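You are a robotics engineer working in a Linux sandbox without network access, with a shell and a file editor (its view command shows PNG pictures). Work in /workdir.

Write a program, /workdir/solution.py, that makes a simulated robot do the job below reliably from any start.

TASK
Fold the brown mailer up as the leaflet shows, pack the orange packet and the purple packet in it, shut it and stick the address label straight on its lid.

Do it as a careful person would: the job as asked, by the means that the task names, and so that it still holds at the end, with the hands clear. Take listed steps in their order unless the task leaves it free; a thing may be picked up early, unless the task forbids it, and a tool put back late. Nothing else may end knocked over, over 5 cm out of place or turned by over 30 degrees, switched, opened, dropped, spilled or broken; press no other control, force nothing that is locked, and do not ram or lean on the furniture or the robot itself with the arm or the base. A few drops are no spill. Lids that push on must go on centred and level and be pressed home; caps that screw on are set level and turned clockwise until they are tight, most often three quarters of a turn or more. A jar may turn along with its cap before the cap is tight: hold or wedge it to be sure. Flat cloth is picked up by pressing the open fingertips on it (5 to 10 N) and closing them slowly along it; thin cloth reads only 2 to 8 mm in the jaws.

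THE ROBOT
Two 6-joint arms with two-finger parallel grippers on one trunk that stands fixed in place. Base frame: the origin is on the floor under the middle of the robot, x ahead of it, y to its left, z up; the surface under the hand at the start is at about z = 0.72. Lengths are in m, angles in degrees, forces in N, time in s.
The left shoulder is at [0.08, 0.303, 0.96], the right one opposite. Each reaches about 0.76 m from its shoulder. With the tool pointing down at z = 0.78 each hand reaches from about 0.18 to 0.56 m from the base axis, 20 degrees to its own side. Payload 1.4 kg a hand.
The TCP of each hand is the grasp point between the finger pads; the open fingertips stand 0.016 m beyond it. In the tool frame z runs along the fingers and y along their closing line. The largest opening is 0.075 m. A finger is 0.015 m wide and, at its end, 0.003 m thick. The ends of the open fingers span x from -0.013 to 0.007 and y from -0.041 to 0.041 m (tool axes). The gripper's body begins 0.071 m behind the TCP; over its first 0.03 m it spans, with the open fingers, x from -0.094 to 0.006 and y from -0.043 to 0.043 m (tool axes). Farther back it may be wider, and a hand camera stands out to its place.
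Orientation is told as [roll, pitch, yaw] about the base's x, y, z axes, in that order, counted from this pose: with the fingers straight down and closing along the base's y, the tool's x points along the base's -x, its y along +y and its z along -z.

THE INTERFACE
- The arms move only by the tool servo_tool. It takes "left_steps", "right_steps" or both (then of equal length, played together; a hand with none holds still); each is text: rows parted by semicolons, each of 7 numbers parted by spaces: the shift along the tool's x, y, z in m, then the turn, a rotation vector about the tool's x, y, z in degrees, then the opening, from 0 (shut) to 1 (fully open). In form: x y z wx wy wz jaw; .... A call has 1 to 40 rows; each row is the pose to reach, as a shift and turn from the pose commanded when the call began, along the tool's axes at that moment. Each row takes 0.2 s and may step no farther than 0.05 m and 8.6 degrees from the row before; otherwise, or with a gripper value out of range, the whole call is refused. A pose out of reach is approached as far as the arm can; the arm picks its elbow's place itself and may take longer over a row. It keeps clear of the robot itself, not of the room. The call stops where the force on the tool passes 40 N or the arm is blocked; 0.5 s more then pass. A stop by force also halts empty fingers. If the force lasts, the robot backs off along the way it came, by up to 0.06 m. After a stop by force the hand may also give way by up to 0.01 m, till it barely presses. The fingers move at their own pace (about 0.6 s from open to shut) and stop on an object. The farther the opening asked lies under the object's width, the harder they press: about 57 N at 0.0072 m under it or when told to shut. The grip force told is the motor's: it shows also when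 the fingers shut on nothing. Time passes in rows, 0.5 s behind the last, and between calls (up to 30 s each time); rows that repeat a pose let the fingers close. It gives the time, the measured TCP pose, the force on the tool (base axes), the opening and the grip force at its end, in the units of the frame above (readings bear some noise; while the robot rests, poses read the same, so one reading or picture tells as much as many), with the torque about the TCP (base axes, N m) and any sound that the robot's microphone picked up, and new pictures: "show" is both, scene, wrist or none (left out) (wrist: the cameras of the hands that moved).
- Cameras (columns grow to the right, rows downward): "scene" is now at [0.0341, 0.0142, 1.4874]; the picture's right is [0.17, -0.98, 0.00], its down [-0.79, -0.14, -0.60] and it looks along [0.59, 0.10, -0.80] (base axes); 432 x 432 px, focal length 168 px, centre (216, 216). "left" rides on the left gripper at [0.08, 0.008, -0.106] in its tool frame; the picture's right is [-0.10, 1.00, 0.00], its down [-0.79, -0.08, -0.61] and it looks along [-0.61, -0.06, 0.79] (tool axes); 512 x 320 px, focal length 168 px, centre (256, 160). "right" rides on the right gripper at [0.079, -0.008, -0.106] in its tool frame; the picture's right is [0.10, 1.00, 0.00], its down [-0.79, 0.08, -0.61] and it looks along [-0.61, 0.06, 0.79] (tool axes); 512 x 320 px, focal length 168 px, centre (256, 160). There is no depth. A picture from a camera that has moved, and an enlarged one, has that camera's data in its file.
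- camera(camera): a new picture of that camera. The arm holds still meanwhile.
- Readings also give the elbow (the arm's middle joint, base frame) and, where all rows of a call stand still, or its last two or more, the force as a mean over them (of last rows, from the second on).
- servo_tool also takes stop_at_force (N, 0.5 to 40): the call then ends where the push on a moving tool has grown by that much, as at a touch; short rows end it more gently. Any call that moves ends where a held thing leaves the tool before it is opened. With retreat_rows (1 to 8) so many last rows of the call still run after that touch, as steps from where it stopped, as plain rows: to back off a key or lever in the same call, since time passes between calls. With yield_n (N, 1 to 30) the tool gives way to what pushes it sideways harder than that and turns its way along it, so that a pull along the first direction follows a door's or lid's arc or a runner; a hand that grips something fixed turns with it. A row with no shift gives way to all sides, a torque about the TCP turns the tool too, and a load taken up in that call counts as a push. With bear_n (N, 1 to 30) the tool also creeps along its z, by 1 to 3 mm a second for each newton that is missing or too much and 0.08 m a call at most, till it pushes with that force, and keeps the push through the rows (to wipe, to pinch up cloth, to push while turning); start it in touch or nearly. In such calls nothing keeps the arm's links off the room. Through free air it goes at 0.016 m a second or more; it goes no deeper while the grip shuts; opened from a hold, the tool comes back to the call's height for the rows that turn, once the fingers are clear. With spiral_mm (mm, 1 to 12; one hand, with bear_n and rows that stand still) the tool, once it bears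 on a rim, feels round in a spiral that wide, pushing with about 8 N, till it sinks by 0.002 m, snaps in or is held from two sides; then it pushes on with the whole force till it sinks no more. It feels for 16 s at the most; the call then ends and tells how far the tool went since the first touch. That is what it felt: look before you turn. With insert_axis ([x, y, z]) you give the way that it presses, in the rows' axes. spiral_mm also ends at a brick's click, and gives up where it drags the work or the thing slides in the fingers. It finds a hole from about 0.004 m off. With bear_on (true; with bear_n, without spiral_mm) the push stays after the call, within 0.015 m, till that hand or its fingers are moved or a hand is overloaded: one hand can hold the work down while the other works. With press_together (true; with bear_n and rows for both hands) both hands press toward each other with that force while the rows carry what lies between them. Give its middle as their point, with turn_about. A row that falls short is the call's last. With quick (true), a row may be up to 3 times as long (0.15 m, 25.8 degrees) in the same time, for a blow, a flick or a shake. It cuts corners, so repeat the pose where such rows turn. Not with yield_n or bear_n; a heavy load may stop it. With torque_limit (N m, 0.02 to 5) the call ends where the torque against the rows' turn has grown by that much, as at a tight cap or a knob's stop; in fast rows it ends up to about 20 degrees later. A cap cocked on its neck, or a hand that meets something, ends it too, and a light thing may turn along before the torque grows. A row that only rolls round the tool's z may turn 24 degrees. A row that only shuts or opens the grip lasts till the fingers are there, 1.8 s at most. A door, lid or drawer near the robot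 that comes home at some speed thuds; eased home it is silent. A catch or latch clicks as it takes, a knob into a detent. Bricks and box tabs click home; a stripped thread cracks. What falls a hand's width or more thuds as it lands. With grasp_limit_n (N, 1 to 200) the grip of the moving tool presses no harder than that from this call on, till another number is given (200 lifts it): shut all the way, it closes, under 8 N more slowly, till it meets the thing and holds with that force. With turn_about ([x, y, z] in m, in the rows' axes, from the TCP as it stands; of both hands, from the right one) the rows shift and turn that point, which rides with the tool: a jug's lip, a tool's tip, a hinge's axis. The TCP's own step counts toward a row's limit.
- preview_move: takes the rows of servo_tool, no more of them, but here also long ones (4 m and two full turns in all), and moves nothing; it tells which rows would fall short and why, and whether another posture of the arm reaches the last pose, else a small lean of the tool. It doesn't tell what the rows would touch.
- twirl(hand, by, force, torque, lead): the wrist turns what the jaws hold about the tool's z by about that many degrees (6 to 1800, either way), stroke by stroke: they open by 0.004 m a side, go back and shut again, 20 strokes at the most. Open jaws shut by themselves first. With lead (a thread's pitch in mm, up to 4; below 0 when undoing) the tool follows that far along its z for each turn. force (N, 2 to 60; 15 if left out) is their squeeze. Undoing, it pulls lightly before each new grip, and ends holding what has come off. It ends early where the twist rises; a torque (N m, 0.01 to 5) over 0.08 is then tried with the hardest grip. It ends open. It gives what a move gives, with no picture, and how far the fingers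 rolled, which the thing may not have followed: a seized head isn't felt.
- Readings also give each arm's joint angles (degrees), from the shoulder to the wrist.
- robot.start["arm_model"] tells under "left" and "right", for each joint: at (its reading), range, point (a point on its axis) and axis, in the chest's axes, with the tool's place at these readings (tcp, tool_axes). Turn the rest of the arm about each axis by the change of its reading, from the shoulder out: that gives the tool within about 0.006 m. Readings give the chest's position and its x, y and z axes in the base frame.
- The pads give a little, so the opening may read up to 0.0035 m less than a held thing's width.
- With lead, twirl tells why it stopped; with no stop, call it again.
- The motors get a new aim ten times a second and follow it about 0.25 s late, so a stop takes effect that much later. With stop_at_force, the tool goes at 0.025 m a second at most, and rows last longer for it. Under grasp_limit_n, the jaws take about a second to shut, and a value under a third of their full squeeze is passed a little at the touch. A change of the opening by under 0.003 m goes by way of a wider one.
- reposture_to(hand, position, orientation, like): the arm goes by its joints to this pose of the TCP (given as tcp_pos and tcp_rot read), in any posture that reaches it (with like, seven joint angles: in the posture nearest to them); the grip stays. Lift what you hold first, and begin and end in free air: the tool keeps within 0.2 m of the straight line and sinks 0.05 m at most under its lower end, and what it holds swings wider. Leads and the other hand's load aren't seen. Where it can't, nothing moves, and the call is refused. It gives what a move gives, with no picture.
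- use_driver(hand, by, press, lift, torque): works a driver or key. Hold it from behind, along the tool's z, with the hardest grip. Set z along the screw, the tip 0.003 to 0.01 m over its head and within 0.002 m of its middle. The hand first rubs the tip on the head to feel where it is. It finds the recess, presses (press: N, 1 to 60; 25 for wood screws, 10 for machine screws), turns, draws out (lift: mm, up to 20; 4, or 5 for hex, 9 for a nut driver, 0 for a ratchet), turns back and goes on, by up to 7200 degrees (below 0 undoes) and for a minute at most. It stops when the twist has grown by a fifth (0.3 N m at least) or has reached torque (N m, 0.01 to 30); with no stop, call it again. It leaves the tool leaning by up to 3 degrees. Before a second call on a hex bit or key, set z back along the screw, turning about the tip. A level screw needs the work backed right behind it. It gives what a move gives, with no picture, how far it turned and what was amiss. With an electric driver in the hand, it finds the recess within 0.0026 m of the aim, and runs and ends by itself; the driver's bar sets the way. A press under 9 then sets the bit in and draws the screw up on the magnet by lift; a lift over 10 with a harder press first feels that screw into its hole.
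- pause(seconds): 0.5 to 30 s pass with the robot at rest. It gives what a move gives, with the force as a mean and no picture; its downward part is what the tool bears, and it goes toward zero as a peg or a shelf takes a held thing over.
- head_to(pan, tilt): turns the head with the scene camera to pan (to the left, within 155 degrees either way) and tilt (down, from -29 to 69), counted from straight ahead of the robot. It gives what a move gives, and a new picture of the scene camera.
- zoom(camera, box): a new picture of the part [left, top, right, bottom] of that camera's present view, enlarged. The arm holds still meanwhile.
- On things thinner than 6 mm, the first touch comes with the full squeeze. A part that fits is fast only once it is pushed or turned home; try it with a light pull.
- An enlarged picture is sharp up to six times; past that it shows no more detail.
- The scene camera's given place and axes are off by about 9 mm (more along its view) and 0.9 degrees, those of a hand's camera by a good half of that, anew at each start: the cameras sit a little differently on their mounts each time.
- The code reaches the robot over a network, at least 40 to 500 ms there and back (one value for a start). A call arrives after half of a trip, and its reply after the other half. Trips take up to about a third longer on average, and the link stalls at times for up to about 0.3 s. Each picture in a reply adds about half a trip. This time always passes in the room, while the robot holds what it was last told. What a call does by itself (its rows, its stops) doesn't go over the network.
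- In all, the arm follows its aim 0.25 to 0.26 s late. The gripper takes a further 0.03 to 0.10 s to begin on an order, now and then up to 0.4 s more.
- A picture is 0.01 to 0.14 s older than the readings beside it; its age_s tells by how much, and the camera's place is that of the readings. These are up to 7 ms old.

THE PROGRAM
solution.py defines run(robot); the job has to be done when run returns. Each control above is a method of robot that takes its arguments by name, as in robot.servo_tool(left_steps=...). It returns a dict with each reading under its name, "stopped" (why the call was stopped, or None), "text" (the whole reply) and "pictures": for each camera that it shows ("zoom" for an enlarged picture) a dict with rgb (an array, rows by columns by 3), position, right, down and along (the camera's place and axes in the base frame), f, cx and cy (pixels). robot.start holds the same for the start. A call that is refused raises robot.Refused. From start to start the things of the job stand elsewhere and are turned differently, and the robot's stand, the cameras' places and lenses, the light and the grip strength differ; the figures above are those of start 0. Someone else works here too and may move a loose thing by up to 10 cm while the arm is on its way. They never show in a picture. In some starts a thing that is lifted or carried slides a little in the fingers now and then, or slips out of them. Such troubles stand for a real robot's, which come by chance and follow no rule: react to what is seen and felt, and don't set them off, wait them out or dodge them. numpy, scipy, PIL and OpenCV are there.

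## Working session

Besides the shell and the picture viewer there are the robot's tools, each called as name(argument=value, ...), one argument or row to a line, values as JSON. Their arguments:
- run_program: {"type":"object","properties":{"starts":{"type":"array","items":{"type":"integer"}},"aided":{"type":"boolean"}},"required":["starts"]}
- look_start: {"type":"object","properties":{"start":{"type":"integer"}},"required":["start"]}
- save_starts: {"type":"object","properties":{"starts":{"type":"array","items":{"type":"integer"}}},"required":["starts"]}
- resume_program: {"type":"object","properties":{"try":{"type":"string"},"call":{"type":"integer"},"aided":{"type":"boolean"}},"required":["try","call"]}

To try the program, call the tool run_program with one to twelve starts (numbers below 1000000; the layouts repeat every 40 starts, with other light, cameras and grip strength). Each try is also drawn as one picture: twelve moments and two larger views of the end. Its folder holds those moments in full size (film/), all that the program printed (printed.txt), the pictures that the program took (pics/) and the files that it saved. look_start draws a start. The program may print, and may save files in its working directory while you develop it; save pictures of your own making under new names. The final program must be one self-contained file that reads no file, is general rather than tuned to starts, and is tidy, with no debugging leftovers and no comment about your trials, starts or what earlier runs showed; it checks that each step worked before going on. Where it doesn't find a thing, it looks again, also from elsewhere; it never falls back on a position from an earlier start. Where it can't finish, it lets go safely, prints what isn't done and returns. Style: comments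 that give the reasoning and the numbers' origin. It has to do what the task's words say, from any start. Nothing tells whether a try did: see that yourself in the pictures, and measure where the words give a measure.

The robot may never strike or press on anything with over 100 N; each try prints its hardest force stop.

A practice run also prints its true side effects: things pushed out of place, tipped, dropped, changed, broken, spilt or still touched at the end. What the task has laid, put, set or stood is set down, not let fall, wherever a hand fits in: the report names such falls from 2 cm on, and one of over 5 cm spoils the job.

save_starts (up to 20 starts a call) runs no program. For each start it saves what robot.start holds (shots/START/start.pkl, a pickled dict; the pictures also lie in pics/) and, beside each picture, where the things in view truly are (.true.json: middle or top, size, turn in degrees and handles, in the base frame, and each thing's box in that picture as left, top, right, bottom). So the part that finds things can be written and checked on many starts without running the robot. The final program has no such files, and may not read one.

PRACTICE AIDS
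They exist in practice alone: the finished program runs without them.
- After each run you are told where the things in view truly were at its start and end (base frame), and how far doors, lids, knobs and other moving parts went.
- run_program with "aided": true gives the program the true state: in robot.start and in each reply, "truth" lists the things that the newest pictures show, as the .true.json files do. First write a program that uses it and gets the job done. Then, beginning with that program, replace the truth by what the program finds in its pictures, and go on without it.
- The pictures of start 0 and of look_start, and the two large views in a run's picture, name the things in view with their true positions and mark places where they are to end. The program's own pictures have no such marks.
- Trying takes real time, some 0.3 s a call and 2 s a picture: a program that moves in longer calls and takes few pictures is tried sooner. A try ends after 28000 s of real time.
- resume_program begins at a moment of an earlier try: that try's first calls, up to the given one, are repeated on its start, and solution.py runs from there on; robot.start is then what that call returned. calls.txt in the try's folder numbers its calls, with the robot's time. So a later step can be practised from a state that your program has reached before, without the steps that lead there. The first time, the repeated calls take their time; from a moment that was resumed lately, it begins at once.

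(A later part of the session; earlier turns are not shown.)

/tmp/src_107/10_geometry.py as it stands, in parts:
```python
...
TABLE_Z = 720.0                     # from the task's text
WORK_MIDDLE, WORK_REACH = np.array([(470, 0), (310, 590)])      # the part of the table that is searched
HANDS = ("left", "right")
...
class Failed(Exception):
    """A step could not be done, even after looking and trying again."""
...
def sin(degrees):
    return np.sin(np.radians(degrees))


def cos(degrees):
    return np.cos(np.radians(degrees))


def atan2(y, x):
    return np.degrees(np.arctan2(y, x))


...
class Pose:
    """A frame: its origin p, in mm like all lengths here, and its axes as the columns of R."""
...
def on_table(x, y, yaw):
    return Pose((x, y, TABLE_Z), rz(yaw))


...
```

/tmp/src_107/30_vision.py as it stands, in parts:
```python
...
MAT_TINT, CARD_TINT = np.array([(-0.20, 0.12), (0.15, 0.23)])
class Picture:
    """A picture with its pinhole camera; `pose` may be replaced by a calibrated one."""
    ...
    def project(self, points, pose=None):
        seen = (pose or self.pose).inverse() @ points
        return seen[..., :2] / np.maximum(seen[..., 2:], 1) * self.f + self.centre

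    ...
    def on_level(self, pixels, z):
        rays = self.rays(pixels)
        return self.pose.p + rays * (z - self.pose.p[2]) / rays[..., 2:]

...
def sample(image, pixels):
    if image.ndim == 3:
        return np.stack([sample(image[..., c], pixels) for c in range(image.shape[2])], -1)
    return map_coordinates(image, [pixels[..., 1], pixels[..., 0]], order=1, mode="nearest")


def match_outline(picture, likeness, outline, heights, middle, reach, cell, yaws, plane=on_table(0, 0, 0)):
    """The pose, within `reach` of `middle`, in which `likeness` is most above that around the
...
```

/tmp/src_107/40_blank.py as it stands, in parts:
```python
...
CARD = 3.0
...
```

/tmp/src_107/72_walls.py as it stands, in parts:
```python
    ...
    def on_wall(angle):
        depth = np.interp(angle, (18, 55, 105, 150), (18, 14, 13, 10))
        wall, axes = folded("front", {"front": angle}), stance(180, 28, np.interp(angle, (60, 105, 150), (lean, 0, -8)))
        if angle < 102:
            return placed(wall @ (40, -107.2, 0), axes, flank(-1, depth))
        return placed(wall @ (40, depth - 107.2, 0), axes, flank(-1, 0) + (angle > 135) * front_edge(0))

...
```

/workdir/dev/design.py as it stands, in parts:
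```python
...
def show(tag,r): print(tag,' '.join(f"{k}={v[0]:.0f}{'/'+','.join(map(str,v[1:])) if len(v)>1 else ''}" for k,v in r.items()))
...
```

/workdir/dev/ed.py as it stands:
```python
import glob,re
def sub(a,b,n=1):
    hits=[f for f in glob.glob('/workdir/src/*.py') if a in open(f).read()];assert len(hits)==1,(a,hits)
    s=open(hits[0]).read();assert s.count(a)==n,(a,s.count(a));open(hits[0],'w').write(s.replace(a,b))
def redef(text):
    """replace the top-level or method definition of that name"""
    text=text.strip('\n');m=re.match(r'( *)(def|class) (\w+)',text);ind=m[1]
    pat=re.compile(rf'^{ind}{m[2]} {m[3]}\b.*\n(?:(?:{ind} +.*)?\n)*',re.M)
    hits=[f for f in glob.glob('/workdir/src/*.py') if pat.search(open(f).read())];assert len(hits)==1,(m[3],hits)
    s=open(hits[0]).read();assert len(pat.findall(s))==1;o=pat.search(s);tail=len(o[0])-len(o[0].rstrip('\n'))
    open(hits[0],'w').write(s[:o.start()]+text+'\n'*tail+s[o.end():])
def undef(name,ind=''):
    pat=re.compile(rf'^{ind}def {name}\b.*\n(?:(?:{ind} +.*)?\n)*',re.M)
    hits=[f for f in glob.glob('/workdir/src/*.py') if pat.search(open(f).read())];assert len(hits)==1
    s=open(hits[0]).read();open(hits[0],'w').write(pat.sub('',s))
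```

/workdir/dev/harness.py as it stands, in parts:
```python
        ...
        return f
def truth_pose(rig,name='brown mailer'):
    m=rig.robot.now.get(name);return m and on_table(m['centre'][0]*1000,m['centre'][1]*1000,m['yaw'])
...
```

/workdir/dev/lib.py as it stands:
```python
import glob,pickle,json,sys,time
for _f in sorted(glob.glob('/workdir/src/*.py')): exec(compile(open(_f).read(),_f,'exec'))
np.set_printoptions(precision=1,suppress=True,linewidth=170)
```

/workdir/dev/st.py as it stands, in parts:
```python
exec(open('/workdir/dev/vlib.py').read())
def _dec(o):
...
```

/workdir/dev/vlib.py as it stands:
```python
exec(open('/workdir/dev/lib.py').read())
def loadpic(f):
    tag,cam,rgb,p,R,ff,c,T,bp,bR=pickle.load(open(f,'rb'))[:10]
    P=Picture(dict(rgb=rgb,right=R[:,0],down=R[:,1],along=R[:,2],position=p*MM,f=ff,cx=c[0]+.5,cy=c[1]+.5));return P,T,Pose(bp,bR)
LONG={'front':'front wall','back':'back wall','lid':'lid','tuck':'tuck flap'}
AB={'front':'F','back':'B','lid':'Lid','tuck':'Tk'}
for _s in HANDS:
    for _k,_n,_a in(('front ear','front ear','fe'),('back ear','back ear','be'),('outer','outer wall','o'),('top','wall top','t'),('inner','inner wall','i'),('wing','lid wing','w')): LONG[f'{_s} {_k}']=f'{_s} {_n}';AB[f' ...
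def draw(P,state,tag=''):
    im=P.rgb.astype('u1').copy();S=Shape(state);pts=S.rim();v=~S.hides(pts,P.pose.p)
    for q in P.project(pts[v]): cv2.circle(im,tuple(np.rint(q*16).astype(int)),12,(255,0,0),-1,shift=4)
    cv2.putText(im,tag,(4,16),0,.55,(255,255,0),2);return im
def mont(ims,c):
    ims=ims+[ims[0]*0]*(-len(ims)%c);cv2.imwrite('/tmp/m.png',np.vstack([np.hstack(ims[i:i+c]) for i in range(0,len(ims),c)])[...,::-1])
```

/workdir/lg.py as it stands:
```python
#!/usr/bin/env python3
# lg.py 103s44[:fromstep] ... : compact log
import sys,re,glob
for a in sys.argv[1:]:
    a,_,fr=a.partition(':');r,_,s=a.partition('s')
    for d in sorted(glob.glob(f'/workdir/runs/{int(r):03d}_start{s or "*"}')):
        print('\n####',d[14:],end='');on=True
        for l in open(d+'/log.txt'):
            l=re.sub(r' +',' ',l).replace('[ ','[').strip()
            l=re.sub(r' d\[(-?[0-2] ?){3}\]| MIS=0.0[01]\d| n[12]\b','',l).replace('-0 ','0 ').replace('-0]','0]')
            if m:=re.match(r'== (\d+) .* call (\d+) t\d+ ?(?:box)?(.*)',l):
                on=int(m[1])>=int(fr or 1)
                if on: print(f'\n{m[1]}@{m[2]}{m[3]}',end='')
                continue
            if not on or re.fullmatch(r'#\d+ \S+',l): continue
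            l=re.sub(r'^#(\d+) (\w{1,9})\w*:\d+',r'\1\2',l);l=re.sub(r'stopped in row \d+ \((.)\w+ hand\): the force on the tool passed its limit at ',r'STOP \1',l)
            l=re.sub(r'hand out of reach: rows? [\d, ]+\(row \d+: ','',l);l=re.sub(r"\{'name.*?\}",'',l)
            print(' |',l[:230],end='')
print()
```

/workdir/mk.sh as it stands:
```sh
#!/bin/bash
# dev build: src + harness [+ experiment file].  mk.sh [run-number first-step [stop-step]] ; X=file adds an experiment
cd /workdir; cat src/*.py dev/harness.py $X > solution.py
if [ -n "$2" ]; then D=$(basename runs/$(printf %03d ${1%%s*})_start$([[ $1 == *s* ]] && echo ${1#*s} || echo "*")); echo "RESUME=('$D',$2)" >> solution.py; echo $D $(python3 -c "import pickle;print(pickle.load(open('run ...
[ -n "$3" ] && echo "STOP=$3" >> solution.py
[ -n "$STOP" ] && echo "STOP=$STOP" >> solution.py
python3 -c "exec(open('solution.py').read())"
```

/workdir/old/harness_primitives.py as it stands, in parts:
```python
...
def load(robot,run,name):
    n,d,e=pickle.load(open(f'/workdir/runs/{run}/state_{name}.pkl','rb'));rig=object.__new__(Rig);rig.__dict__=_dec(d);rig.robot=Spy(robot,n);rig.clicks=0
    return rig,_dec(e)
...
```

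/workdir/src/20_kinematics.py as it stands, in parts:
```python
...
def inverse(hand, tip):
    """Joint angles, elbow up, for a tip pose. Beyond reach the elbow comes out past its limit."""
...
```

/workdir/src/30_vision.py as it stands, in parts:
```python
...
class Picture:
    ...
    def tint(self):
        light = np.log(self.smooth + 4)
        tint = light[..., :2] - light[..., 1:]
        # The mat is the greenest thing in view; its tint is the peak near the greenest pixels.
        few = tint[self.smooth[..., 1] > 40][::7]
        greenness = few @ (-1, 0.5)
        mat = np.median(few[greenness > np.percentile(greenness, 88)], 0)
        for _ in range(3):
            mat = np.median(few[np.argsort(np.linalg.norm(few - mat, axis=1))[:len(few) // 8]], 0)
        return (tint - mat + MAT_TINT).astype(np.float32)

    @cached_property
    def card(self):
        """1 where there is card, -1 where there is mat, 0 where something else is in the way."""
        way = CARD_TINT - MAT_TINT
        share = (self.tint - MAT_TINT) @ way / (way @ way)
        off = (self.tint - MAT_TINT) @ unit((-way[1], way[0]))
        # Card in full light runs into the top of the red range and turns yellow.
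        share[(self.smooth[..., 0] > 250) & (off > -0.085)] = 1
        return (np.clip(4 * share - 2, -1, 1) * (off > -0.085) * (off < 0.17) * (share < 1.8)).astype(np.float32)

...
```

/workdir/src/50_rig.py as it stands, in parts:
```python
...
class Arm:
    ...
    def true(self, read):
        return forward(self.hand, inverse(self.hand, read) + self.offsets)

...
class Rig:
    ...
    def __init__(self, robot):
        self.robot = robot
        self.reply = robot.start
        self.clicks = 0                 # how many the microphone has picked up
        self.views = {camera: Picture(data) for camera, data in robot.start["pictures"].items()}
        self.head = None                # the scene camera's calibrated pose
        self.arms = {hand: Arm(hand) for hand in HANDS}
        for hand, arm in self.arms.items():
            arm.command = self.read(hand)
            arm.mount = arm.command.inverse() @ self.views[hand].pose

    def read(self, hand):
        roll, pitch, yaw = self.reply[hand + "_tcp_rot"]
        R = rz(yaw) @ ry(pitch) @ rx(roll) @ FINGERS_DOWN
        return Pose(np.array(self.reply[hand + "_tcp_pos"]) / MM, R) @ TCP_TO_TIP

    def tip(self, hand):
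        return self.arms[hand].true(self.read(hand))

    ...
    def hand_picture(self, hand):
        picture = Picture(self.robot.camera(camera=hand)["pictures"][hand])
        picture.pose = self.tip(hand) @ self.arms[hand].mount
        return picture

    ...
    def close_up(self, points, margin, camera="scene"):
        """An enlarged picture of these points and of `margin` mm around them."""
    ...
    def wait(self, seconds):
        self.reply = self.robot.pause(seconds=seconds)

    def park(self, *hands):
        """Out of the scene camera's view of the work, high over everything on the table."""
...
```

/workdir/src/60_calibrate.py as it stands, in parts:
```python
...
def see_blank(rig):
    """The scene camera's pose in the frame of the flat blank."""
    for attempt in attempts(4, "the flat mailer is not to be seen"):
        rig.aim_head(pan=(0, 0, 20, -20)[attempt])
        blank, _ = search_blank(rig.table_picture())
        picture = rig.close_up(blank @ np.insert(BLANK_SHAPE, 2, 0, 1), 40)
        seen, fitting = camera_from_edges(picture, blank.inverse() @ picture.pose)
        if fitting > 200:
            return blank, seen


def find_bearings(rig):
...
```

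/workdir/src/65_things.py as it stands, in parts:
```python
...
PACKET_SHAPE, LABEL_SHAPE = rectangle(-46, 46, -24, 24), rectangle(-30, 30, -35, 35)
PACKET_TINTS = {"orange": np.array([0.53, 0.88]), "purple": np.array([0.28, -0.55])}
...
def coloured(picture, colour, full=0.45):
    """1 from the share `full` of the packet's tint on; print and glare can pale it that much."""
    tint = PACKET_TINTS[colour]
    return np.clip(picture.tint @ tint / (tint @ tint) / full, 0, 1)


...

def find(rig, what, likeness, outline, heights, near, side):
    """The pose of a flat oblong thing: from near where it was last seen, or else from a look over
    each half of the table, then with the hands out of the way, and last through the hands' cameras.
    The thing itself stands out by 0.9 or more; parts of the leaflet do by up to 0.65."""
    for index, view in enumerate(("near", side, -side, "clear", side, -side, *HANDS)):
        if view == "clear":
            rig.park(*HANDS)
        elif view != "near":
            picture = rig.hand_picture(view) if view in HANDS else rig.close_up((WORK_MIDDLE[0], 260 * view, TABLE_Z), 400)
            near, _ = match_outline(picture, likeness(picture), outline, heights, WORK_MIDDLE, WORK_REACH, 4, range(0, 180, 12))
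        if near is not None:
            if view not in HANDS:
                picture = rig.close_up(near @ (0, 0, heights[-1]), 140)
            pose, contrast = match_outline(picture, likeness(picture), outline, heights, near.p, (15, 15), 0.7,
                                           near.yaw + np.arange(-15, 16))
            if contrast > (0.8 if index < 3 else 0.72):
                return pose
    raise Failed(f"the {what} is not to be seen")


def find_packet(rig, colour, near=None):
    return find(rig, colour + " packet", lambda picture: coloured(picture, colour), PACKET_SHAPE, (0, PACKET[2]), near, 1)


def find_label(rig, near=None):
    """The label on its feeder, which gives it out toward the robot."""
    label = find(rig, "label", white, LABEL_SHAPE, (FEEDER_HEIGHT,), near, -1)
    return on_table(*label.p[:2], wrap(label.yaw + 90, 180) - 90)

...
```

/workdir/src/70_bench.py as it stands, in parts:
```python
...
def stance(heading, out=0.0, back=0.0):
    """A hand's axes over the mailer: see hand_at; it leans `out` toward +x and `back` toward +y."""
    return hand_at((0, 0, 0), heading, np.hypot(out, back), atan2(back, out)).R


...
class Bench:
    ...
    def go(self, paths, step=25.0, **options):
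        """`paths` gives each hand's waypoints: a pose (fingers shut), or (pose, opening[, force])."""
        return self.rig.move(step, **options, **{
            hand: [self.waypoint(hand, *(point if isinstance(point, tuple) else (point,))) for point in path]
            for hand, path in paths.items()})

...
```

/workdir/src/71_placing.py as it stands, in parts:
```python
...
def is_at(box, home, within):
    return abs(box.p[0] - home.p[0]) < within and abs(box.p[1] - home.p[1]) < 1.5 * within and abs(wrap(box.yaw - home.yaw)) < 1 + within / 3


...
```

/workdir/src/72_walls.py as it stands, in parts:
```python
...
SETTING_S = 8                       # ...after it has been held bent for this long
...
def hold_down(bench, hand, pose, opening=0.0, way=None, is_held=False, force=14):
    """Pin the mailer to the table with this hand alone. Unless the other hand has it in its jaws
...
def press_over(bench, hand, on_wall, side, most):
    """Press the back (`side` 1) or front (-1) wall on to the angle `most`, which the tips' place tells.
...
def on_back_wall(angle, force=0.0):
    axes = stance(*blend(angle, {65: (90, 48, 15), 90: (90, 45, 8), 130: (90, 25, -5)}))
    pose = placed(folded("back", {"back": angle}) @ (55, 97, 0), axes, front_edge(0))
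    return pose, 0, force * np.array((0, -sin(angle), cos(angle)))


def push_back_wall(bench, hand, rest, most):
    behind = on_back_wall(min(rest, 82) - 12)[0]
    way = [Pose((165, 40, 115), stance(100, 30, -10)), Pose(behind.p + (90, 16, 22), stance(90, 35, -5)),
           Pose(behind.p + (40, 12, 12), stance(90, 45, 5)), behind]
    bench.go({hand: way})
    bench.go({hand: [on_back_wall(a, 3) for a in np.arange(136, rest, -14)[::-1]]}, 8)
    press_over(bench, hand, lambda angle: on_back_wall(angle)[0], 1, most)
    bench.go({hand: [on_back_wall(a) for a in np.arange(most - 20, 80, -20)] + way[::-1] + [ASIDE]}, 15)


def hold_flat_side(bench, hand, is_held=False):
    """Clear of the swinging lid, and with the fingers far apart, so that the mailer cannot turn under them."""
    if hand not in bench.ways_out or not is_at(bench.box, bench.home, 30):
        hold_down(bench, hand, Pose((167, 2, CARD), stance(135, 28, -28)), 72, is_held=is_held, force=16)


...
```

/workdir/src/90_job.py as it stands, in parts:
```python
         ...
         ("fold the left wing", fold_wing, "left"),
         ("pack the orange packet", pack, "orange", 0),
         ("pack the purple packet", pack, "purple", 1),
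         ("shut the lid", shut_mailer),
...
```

View /tmp/m.png

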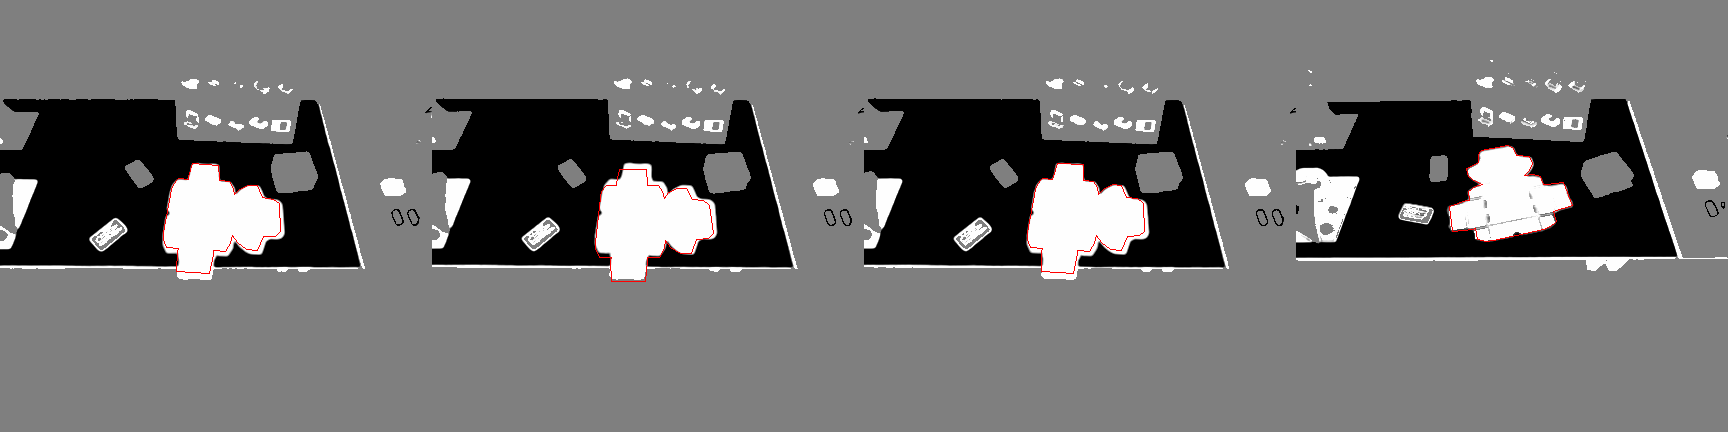

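```bash
cd /workdir && cat > dev/colours.py <<'E'
exec(open('/workdir/dev/vlib.py').read())
import glob,json
np.set_printoptions(precision=2,suppress=True,linewidth=200)
R=[]
for s in list(range(40))+list(range(1000,1080)):
    P=Picture(pickle.load(open(f'/workdir/shots/{s}/start.pkl','rb'))['pictures']['scene'])
    T={t['name']:t for t in json.load(open(f'/workdir/shots/{s}/pics/000_scene.true.json'))['things']}
    def at(n,shape,z):
        if n not in T: return np.full((225,2),np.nan),np.zeros((225,3))
        t=T[n];p=on_table(t['centre'][0]*1000,t['centre'][1]*1000,t['yaw']);g=np.array([(x,y,z) for x in np.linspace(-shape[0],shape[0],15) for y in np.linspace(-shape[1],shape[1],15)])
        px=P.project(p@g);return sample(P.tint,px),sample(P.smooth,px)
    c,rgb=at('brown mailer',(70,90),3);o,_=at('orange packet',(40,22),16);p,_=at('purple packet',(40,22),16)
    f=lambda t,k:np.percentile(t@PACKET_TINTS[k]/(PACKET_TINTS[k]@PACKET_TINTS[k]),85)
    R.append((s,np.median(rgb,0).round(),f(o,'orange'),f(p,'purple'),P))
R.sort(key=lambda r:-r[1][1]);print([(r[0],*r[1].astype(int).tolist()) for r in R[:14]+R[-4:]])
print(sorted((round(float(r[2]),2),r[0]) for r in R if r[2]==r[2])[:25]);print(sorted((round(float(r[3]),2),r[0]) for r in R if r[3]==r[3])[:25])
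ims=[]
for r in R[:8]+R[-2:]:
    im=cv2.resize(r[4].rgb.astype('u1')[150:310,130:360],None,fx=1.6,fy=1.6);cv2.putText(im,str(r[0]),(4,16),0,.55,(255,0,0),2);ims.append(im)
mont(ims,5)
E
python3 dev/colours.py
```

```text
[(8, 245, 207, 158), (1047, 242, 207, 155), (24, 250, 199, 145), (1059, 228, 197, 154), (1040, 231, 195, 148), (1054, 222, 193, 147), (1078, 215, 192, 144), (1023, 225, 188, 141), (14, 227, 186, 134), (22, 216, 183, 134), (1, 214, 182, 140), (3, 224, 181, 132), (26, 225, 181, 133), (16, 210, 179, 140), (31, 157, 130, 92), (1042, 148, 129, 96), (17, 155, 121, 82), (1048, 151, 118, 78)]
[(-0.03, 1065), (0.1, 26), (0.1, 1025), (0.15, 25), (0.26, 1078), (0.29, 1010), (0.29, 1013), (0.31, 1062), (0.38, 1073), (0.41, 1021), (0.41, 1040), (0.43, 0), (0.43, 23), (0.43, 1028), (0.44, 1047), (0.45, 1009), (0.46, 19), (0.46, 1033), (0.46, 1034), (0.47, 22), (0.47, 32), (0.47, 33), (0.47, 1002), (0.48, 1026), (0.48, 1038)]
[(-0.31, 1019), (-0.27, 1021), (-0.27, 1078), (-0.24, 10), (-0.23, 19), (-0.14, 1059), (-0.09, 1044), (-0.04, 1061), (0.01, 1073), (0.02, 1047), (0.02, 1049), (0.03, 38), (0.03, 1003), (0.03, 1058), (0.04, 33), (0.04, 1042), (0.05, 27), (0.05, 1007), (0.05, 1050), (0.05, 1064), (0.06, 1002), (0.07, 1033), (0.08, 1036), (0.1, 1010), (0.12, 1027)]
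```

View /tmp/m.png

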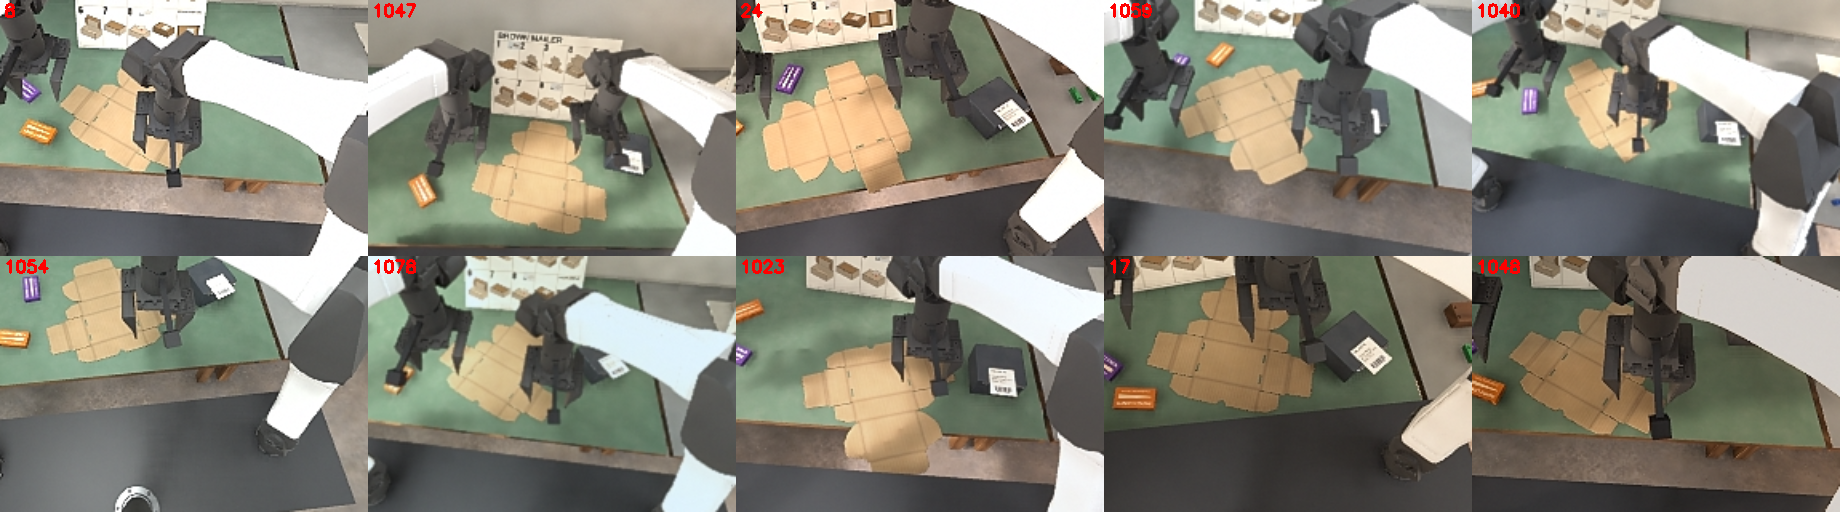

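```bash
cd /workdir && ls runs/122_start54/pics | head -12 | tr '\n' ' '; python3 - <<'E'
import cv2,glob,numpy as np
ims=[]
for r in('122_start54','122_start46'):
    f=[x for x in sorted(glob.glob(f'runs/{r}/pics/*.png'))]
    f=[x for x in f if 'scene' in x][:2]+[x for x in f if 'zoom' in x][1:2]+[x for x in f if 'left' in x][2:3];print(f)
    ims.append(np.hstack([cv2.resize(cv2.imread(x),(400,400)) for x in f]))
cv2.imwrite('/tmp/m.png',np.vstack(ims))
E
```

```text
000_left.json 000_left.png 000_right.json 000_right.png 000_scene.json 000_scene.png 002_scene.json 002_scene.png 003_zoom.json 003_zoom.png 004_zoom.json 004_zoom.png ['runs/122_start54/pics/000_scene.png', 'runs/122_start54/pics/002_scene.png', 'runs/122_start54/pics/004_zoom.png', 'runs/122_start54/pics/009_left.png']
['runs/122_start46/pics/000_scene.png', 'runs/122_start46/pics/002_scene.png', 'runs/122_start46/pics/004_zoom.png', 'runs/122_start46/pics/009_left.png']
```

View /tmp/m.png

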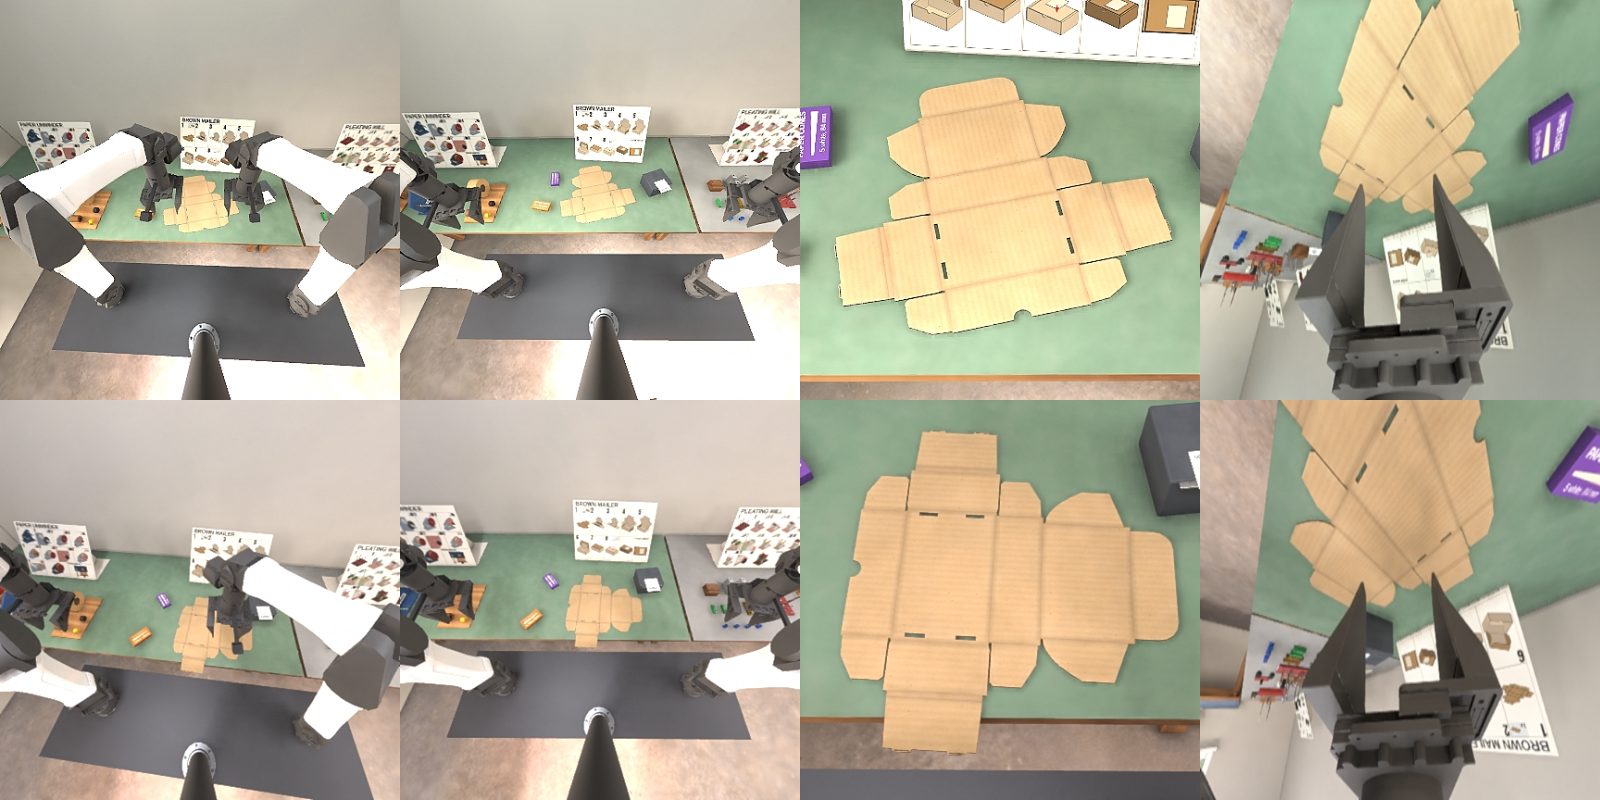

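```bash
cd /workdir && cat > /tmp/e.py <<'E'
exec(open('dev/ed.py').read())
sub('''        return (tint - mat + MAT_TINT).astype(np.float32)
''','''        warmth, yellowness = np.moveaxis(tint - mat + MAT_TINT, -1, 0)
        # In full light, brown and orange run into the top of the red range; their green and blue still tell.
        warmth = np.where(self.smooth[..., 0] > 245, np.maximum(warmth, 0.62 * yellowness), warmth)
        return np.stack([warmth, yellowness], -1).astype(np.float32)
''')
sub('''        # Card in full light runs into the top of the red range and turns yellow.
        share[(self.smooth[..., 0] > 250) & (off > -0.085)] = 1
''','')
sub('''        if fitting > 200:
            return blank, seen
''','''        if fitting > 200:
            found = picture.pose @ seen.inverse()
            return on_table(*picture.on_level(picture.project(found.p), TABLE_Z)[:2], found.yaw), seen
''')
sub('''    """The scene camera's pose in the frame of the flat blank."""''','''    """The flat blank's pose by the scene camera's given place, and that camera's pose in the blank's frame."""''')
redef('''def find(rig, what, likeness, outline, heights, near, side):
    """The pose of a flat oblong thing. It stands out by 0.9 or more; parts of the leaflet do by up to 0.65."""
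    def likeliest(picture, middle=WORK_MIDDLE, reach=WORK_REACH):
        return match_outline(picture, likeness(picture), outline, heights, middle, reach, 4, range(0, 180, 12))[0]

    def places():
        """Where it was last seen, its half of the table, each part of the table, and what the hands' cameras show."""
        if near is not None:
            yield near, "scene"
        yield likeliest(rig.close_up((WORK_MIDDLE[0] + 40, 260 * side, TABLE_Z), 360)), "scene"
        rig.park(*HANDS)
        for y, x in product(side * np.array((140, 400, -140, -400)), (330, 610)):
            yield likeliest(rig.close_up((x, y, TABLE_Z), 230), (x, y), (150, 150)), "scene"
        for hand in HANDS:
            yield likeliest(rig.hand_picture(hand)), hand

    best = 0.68, None
    for place, camera in places():
        picture = rig.close_up(place @ (0, 0, heights[-1]), 140, camera)
        pose, contrast = match_outline(picture, likeness(picture), outline, heights, place.p, (15, 15), 0.7,
                                       place.yaw + np.arange(-15, 16))
        best = max(best, (contrast, pose), key=lambda found: found[0])
        if contrast > 0.8:
            break
    if best[1] is None:
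        raise Failed(f"the {what} is not to be seen")
    return best[1]
''')
redef('''def hold_flat_side(bench, hand, is_held=False):
    """Opened any wider, the hand would be in the way of the lid's wing."""
    if hand not in bench.ways_out or not is_at(bench.box, bench.home, 30):
        hold_down(bench, hand, Pose((175, 0, CARD), stance(90, 0, -12)), 33, is_held=is_held, force=18)
''')
redef('''def press_over(bench, hand, on_wall, side, most, slant=0.0):
    """Press the back (`side` 1) or front (-1) wall on to the angle `most`, which the tips' place tells.
    Its ears meet the flat side panels at 135 degrees and have to bend back, which takes 10 to 20 N."""
    force, outward = 3.0, 0.0
    while force < 22:
        _, y, z = bench.tip(hand).p
        angle = atan2(z - CARD / 2, side * y - 52.5) + 2
        if angle > most - 0.5:
            break
        normal, along = np.array([(0, -side * sin(angle), cos(angle)), (0, side * cos(angle), sin(angle))])
        # The tips creep along the card under any slanting push, so the push is steered against that.
        outward += 0.1 * (on_wall(angle).p - bench.tip(hand).p) @ along * (slant == 0)
        force += np.clip((most - angle) / 4, 1.2, 2.5)
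        bench.go({hand: [(on_wall(angle + 3), 0, force * normal + (outward - slant * force) * along)]}, 8, rest=3)
    bench.rig.wait(SETTING_S)
''')
sub('''on_back_wall(angle)[0], 1, most)''','''on_back_wall(angle)[0], 1, most, 0.35)''')
E
cat > /tmp/a.py <<'E'
exec(open('/workdir/dev/vlib.py').read())
import glob
F=sorted(glob.glob('/workdir/runs/122_start[45][46]/s00[03][135].pkl'))+sorted(glob.glob('/workdir/runs/115_start4[56]/s0*0.pkl'))
C=[loadpic(f)[0].card for f in F]
if sys.argv[1]=='a': pickle.dump(C,open('/tmp/C.pkl','wb'))
else:
    print([int((abs(a-b)>.5).sum()) for a,b in zip(C,pickle.load(open('/tmp/C.pkl','rb')))])
    P=loadpic('/workdir/runs/122_start54/s0030.pkl')[0];p,c=match_outline(P,coloured(P,'orange'),PACKET_SHAPE,(0,16),WORK_MIDDLE,WORK_REACH,4,range(0,180,12));print(p.p,c)
E
python3 /tmp/a.py a; python3 /tmp/e.py; python3 /tmp/a.py b; ./mk.sh 115s61 4 5
```

```text
[43, 272, 566, 0, 0, 0, 58, 69, 9, 5, 0, 0, 5, 0, 8, 0, 0, 12, 0, 0, 0, 0, 89, 0, 287, 0, 1, 12, 14]
[394. 580. 720.] 0.5589526891708374
115_start61 114
```

resume_program(
  try="115_start61",
  call=114,
  aided=true,
)

```text
start 61: the program ran to its end; ended at 344 s after 34 calls; force stops 0; side effects: none; picture: runs/127_start61/film.png
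truly, at the start (base frame, m): brown mailer middle [0.485, 0.009, 0.721], turned -85.0 degrees; orange packet middle [0.417, 0.356, 0.728], turned 116.0 degrees; brown mailer inside top [0.489, 0.009, 0.723], turned -85.0 degrees; purple packet middle [0.666, 0.241, 0.728], turned -150.0 degrees; address label middle [0.463, -0.274, 0.795], turned -94.0 degrees; die spring middle [0.36, -0.584, 0.73], turned -90.0 degrees; brown mailer left front ear middle [0.398, 0.104, 0.721], turned to -0.0 degrees (shut 90.0, open 0.0); side guide middle [0.45, -0.56, 0.728], turned -90.0 degrees; die spring middle [0.36, -0.636, 0.73], turned -90.0 degrees; brown mailer left inner wall middle [0.47, 0.18, 0.721], turned to 0.0 degrees (shut 90.0, open 0.0); brown mailer left wall top middle [0.472, 0.15, 0.721], turned to 0.0 degrees (shut 90.0, open 0.0); brown mailer left outer wall middle [0.475, 0.12, 0.721], turned to -0.0 degrees (shut 90.0, open 0.0); brown mailer front wall middle [0.406, 0.002, 0.721], turned to 0.0 degrees (shut 90.0, open 0.0); side guide middle [0.45, -0.61, 0.728], turned -90.0 degrees; die spring middle [0.36, -0.688, 0.73], turned -90.0 degrees; label feeder middle [0.511, -0.277, 0.757], turned -94.0 degrees
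truly, at the end (base frame, m): brown mailer middle [0.356, 0.061, 0.722], turned -77.0 degrees; orange packet middle [0.417, 0.356, 0.728], turned 116.0 degrees; brown mailer inside top [0.36, 0.062, 0.723], turned -77.0 degrees; purple packet middle [0.666, 0.241, 0.728], turned -150.0 degrees; address label middle [0.463, -0.274, 0.795], turned -94.0 degrees; brown mailer left lid wing middle [0.399, 0.165, 0.827], turned to 1.4 degrees (shut 90.0, open 0.0); brown mailer right front ear middle [0.321, -0.052, 0.747], turned to -13.0 degrees (shut 90.0, open 0.0); brown mailer left inner wall middle [0.317, 0.229, 0.722], turned to 0.2 degrees (shut 90.0, open 0.0); brown mailer right lid wing middle [0.44, -0.014, 0.827], turned to 0.5 degrees (shut 90.0, open 0.0); brown mailer right inner wall middle [0.394, -0.107, 0.721], turned to 0.5 degrees (shut 90.0, open 0.0); brown mailer left wall top middle [0.324, 0.199, 0.722], turned to -0.3 degrees (shut 90.0, open 0.0); brown mailer left front ear middle [0.275, 0.147, 0.747], turned to -13.0 degrees (shut 90.0, open 0.0); brown mailer right wall top middle [0.387, -0.078, 0.722], turned to -0.5 degrees (shut 90.0, open 0.0); brown mailer left back ear middle [0.388, 0.173, 0.747], turned to -1.0 degrees (shut 90.0, open 0.0); brown mailer left outer wall middle [0.331, 0.169, 0.722], turned to 0.1 degrees (shut 90.0, open 0.0); brown mailer right outer wall middle [0.38, -0.047, 0.722], turned to -0.0 degrees (shut 90.0, open 0.0)
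truly, parts that move: brown mailer left front ear turns from 90 (shut) to 0 (open) degrees: -0 at the start, -27.9 to 0.1 on the way, -13 at the end; brown mailer left inner wall turns from 90 (shut) to 0 (open) degrees: 0 at the start, 0 to 0.3 on the way, 0.2 at the end; brown mailer left wall top turns from 90 (shut) to 0 (open) degrees: 0 at the start, -0.3 to 1 on the way, -0.3 at the end; brown mailer left outer wall turns from 90 (shut) to 0 (open) degrees: -0 at the start, -0.1 to 1.3 on the way, 0.1 at the end; brown mailer front wall turns from 90 (shut) to 0 (open) degrees: 0 at the start, 0 to 146.8 on the way, 86.7 at the end; brown mailer left back ear turns from 90 (shut) to 0 (open) degrees: 0 at the start, -9.1 to 0.1 on the way, -1 at the end; brown mailer back wall turns from 90 (shut) to 0 (open) degrees: -0 at the start, -0.1 to 140.6 on the way, 139.7 at the end; brown mailer right front ear turns from 90 (shut) to 0 (open) degrees: -0 at the start, -27.9 to -0 on the way, -13 at the end
```

```bash
cd /workdir; ./lg.py 123; grep -E "press_over|push_back" runs/123*/trace.txt | cut -c1-130 | head -50
```

```text
grep: runs/123*/trace.txt: No such file or directory
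```

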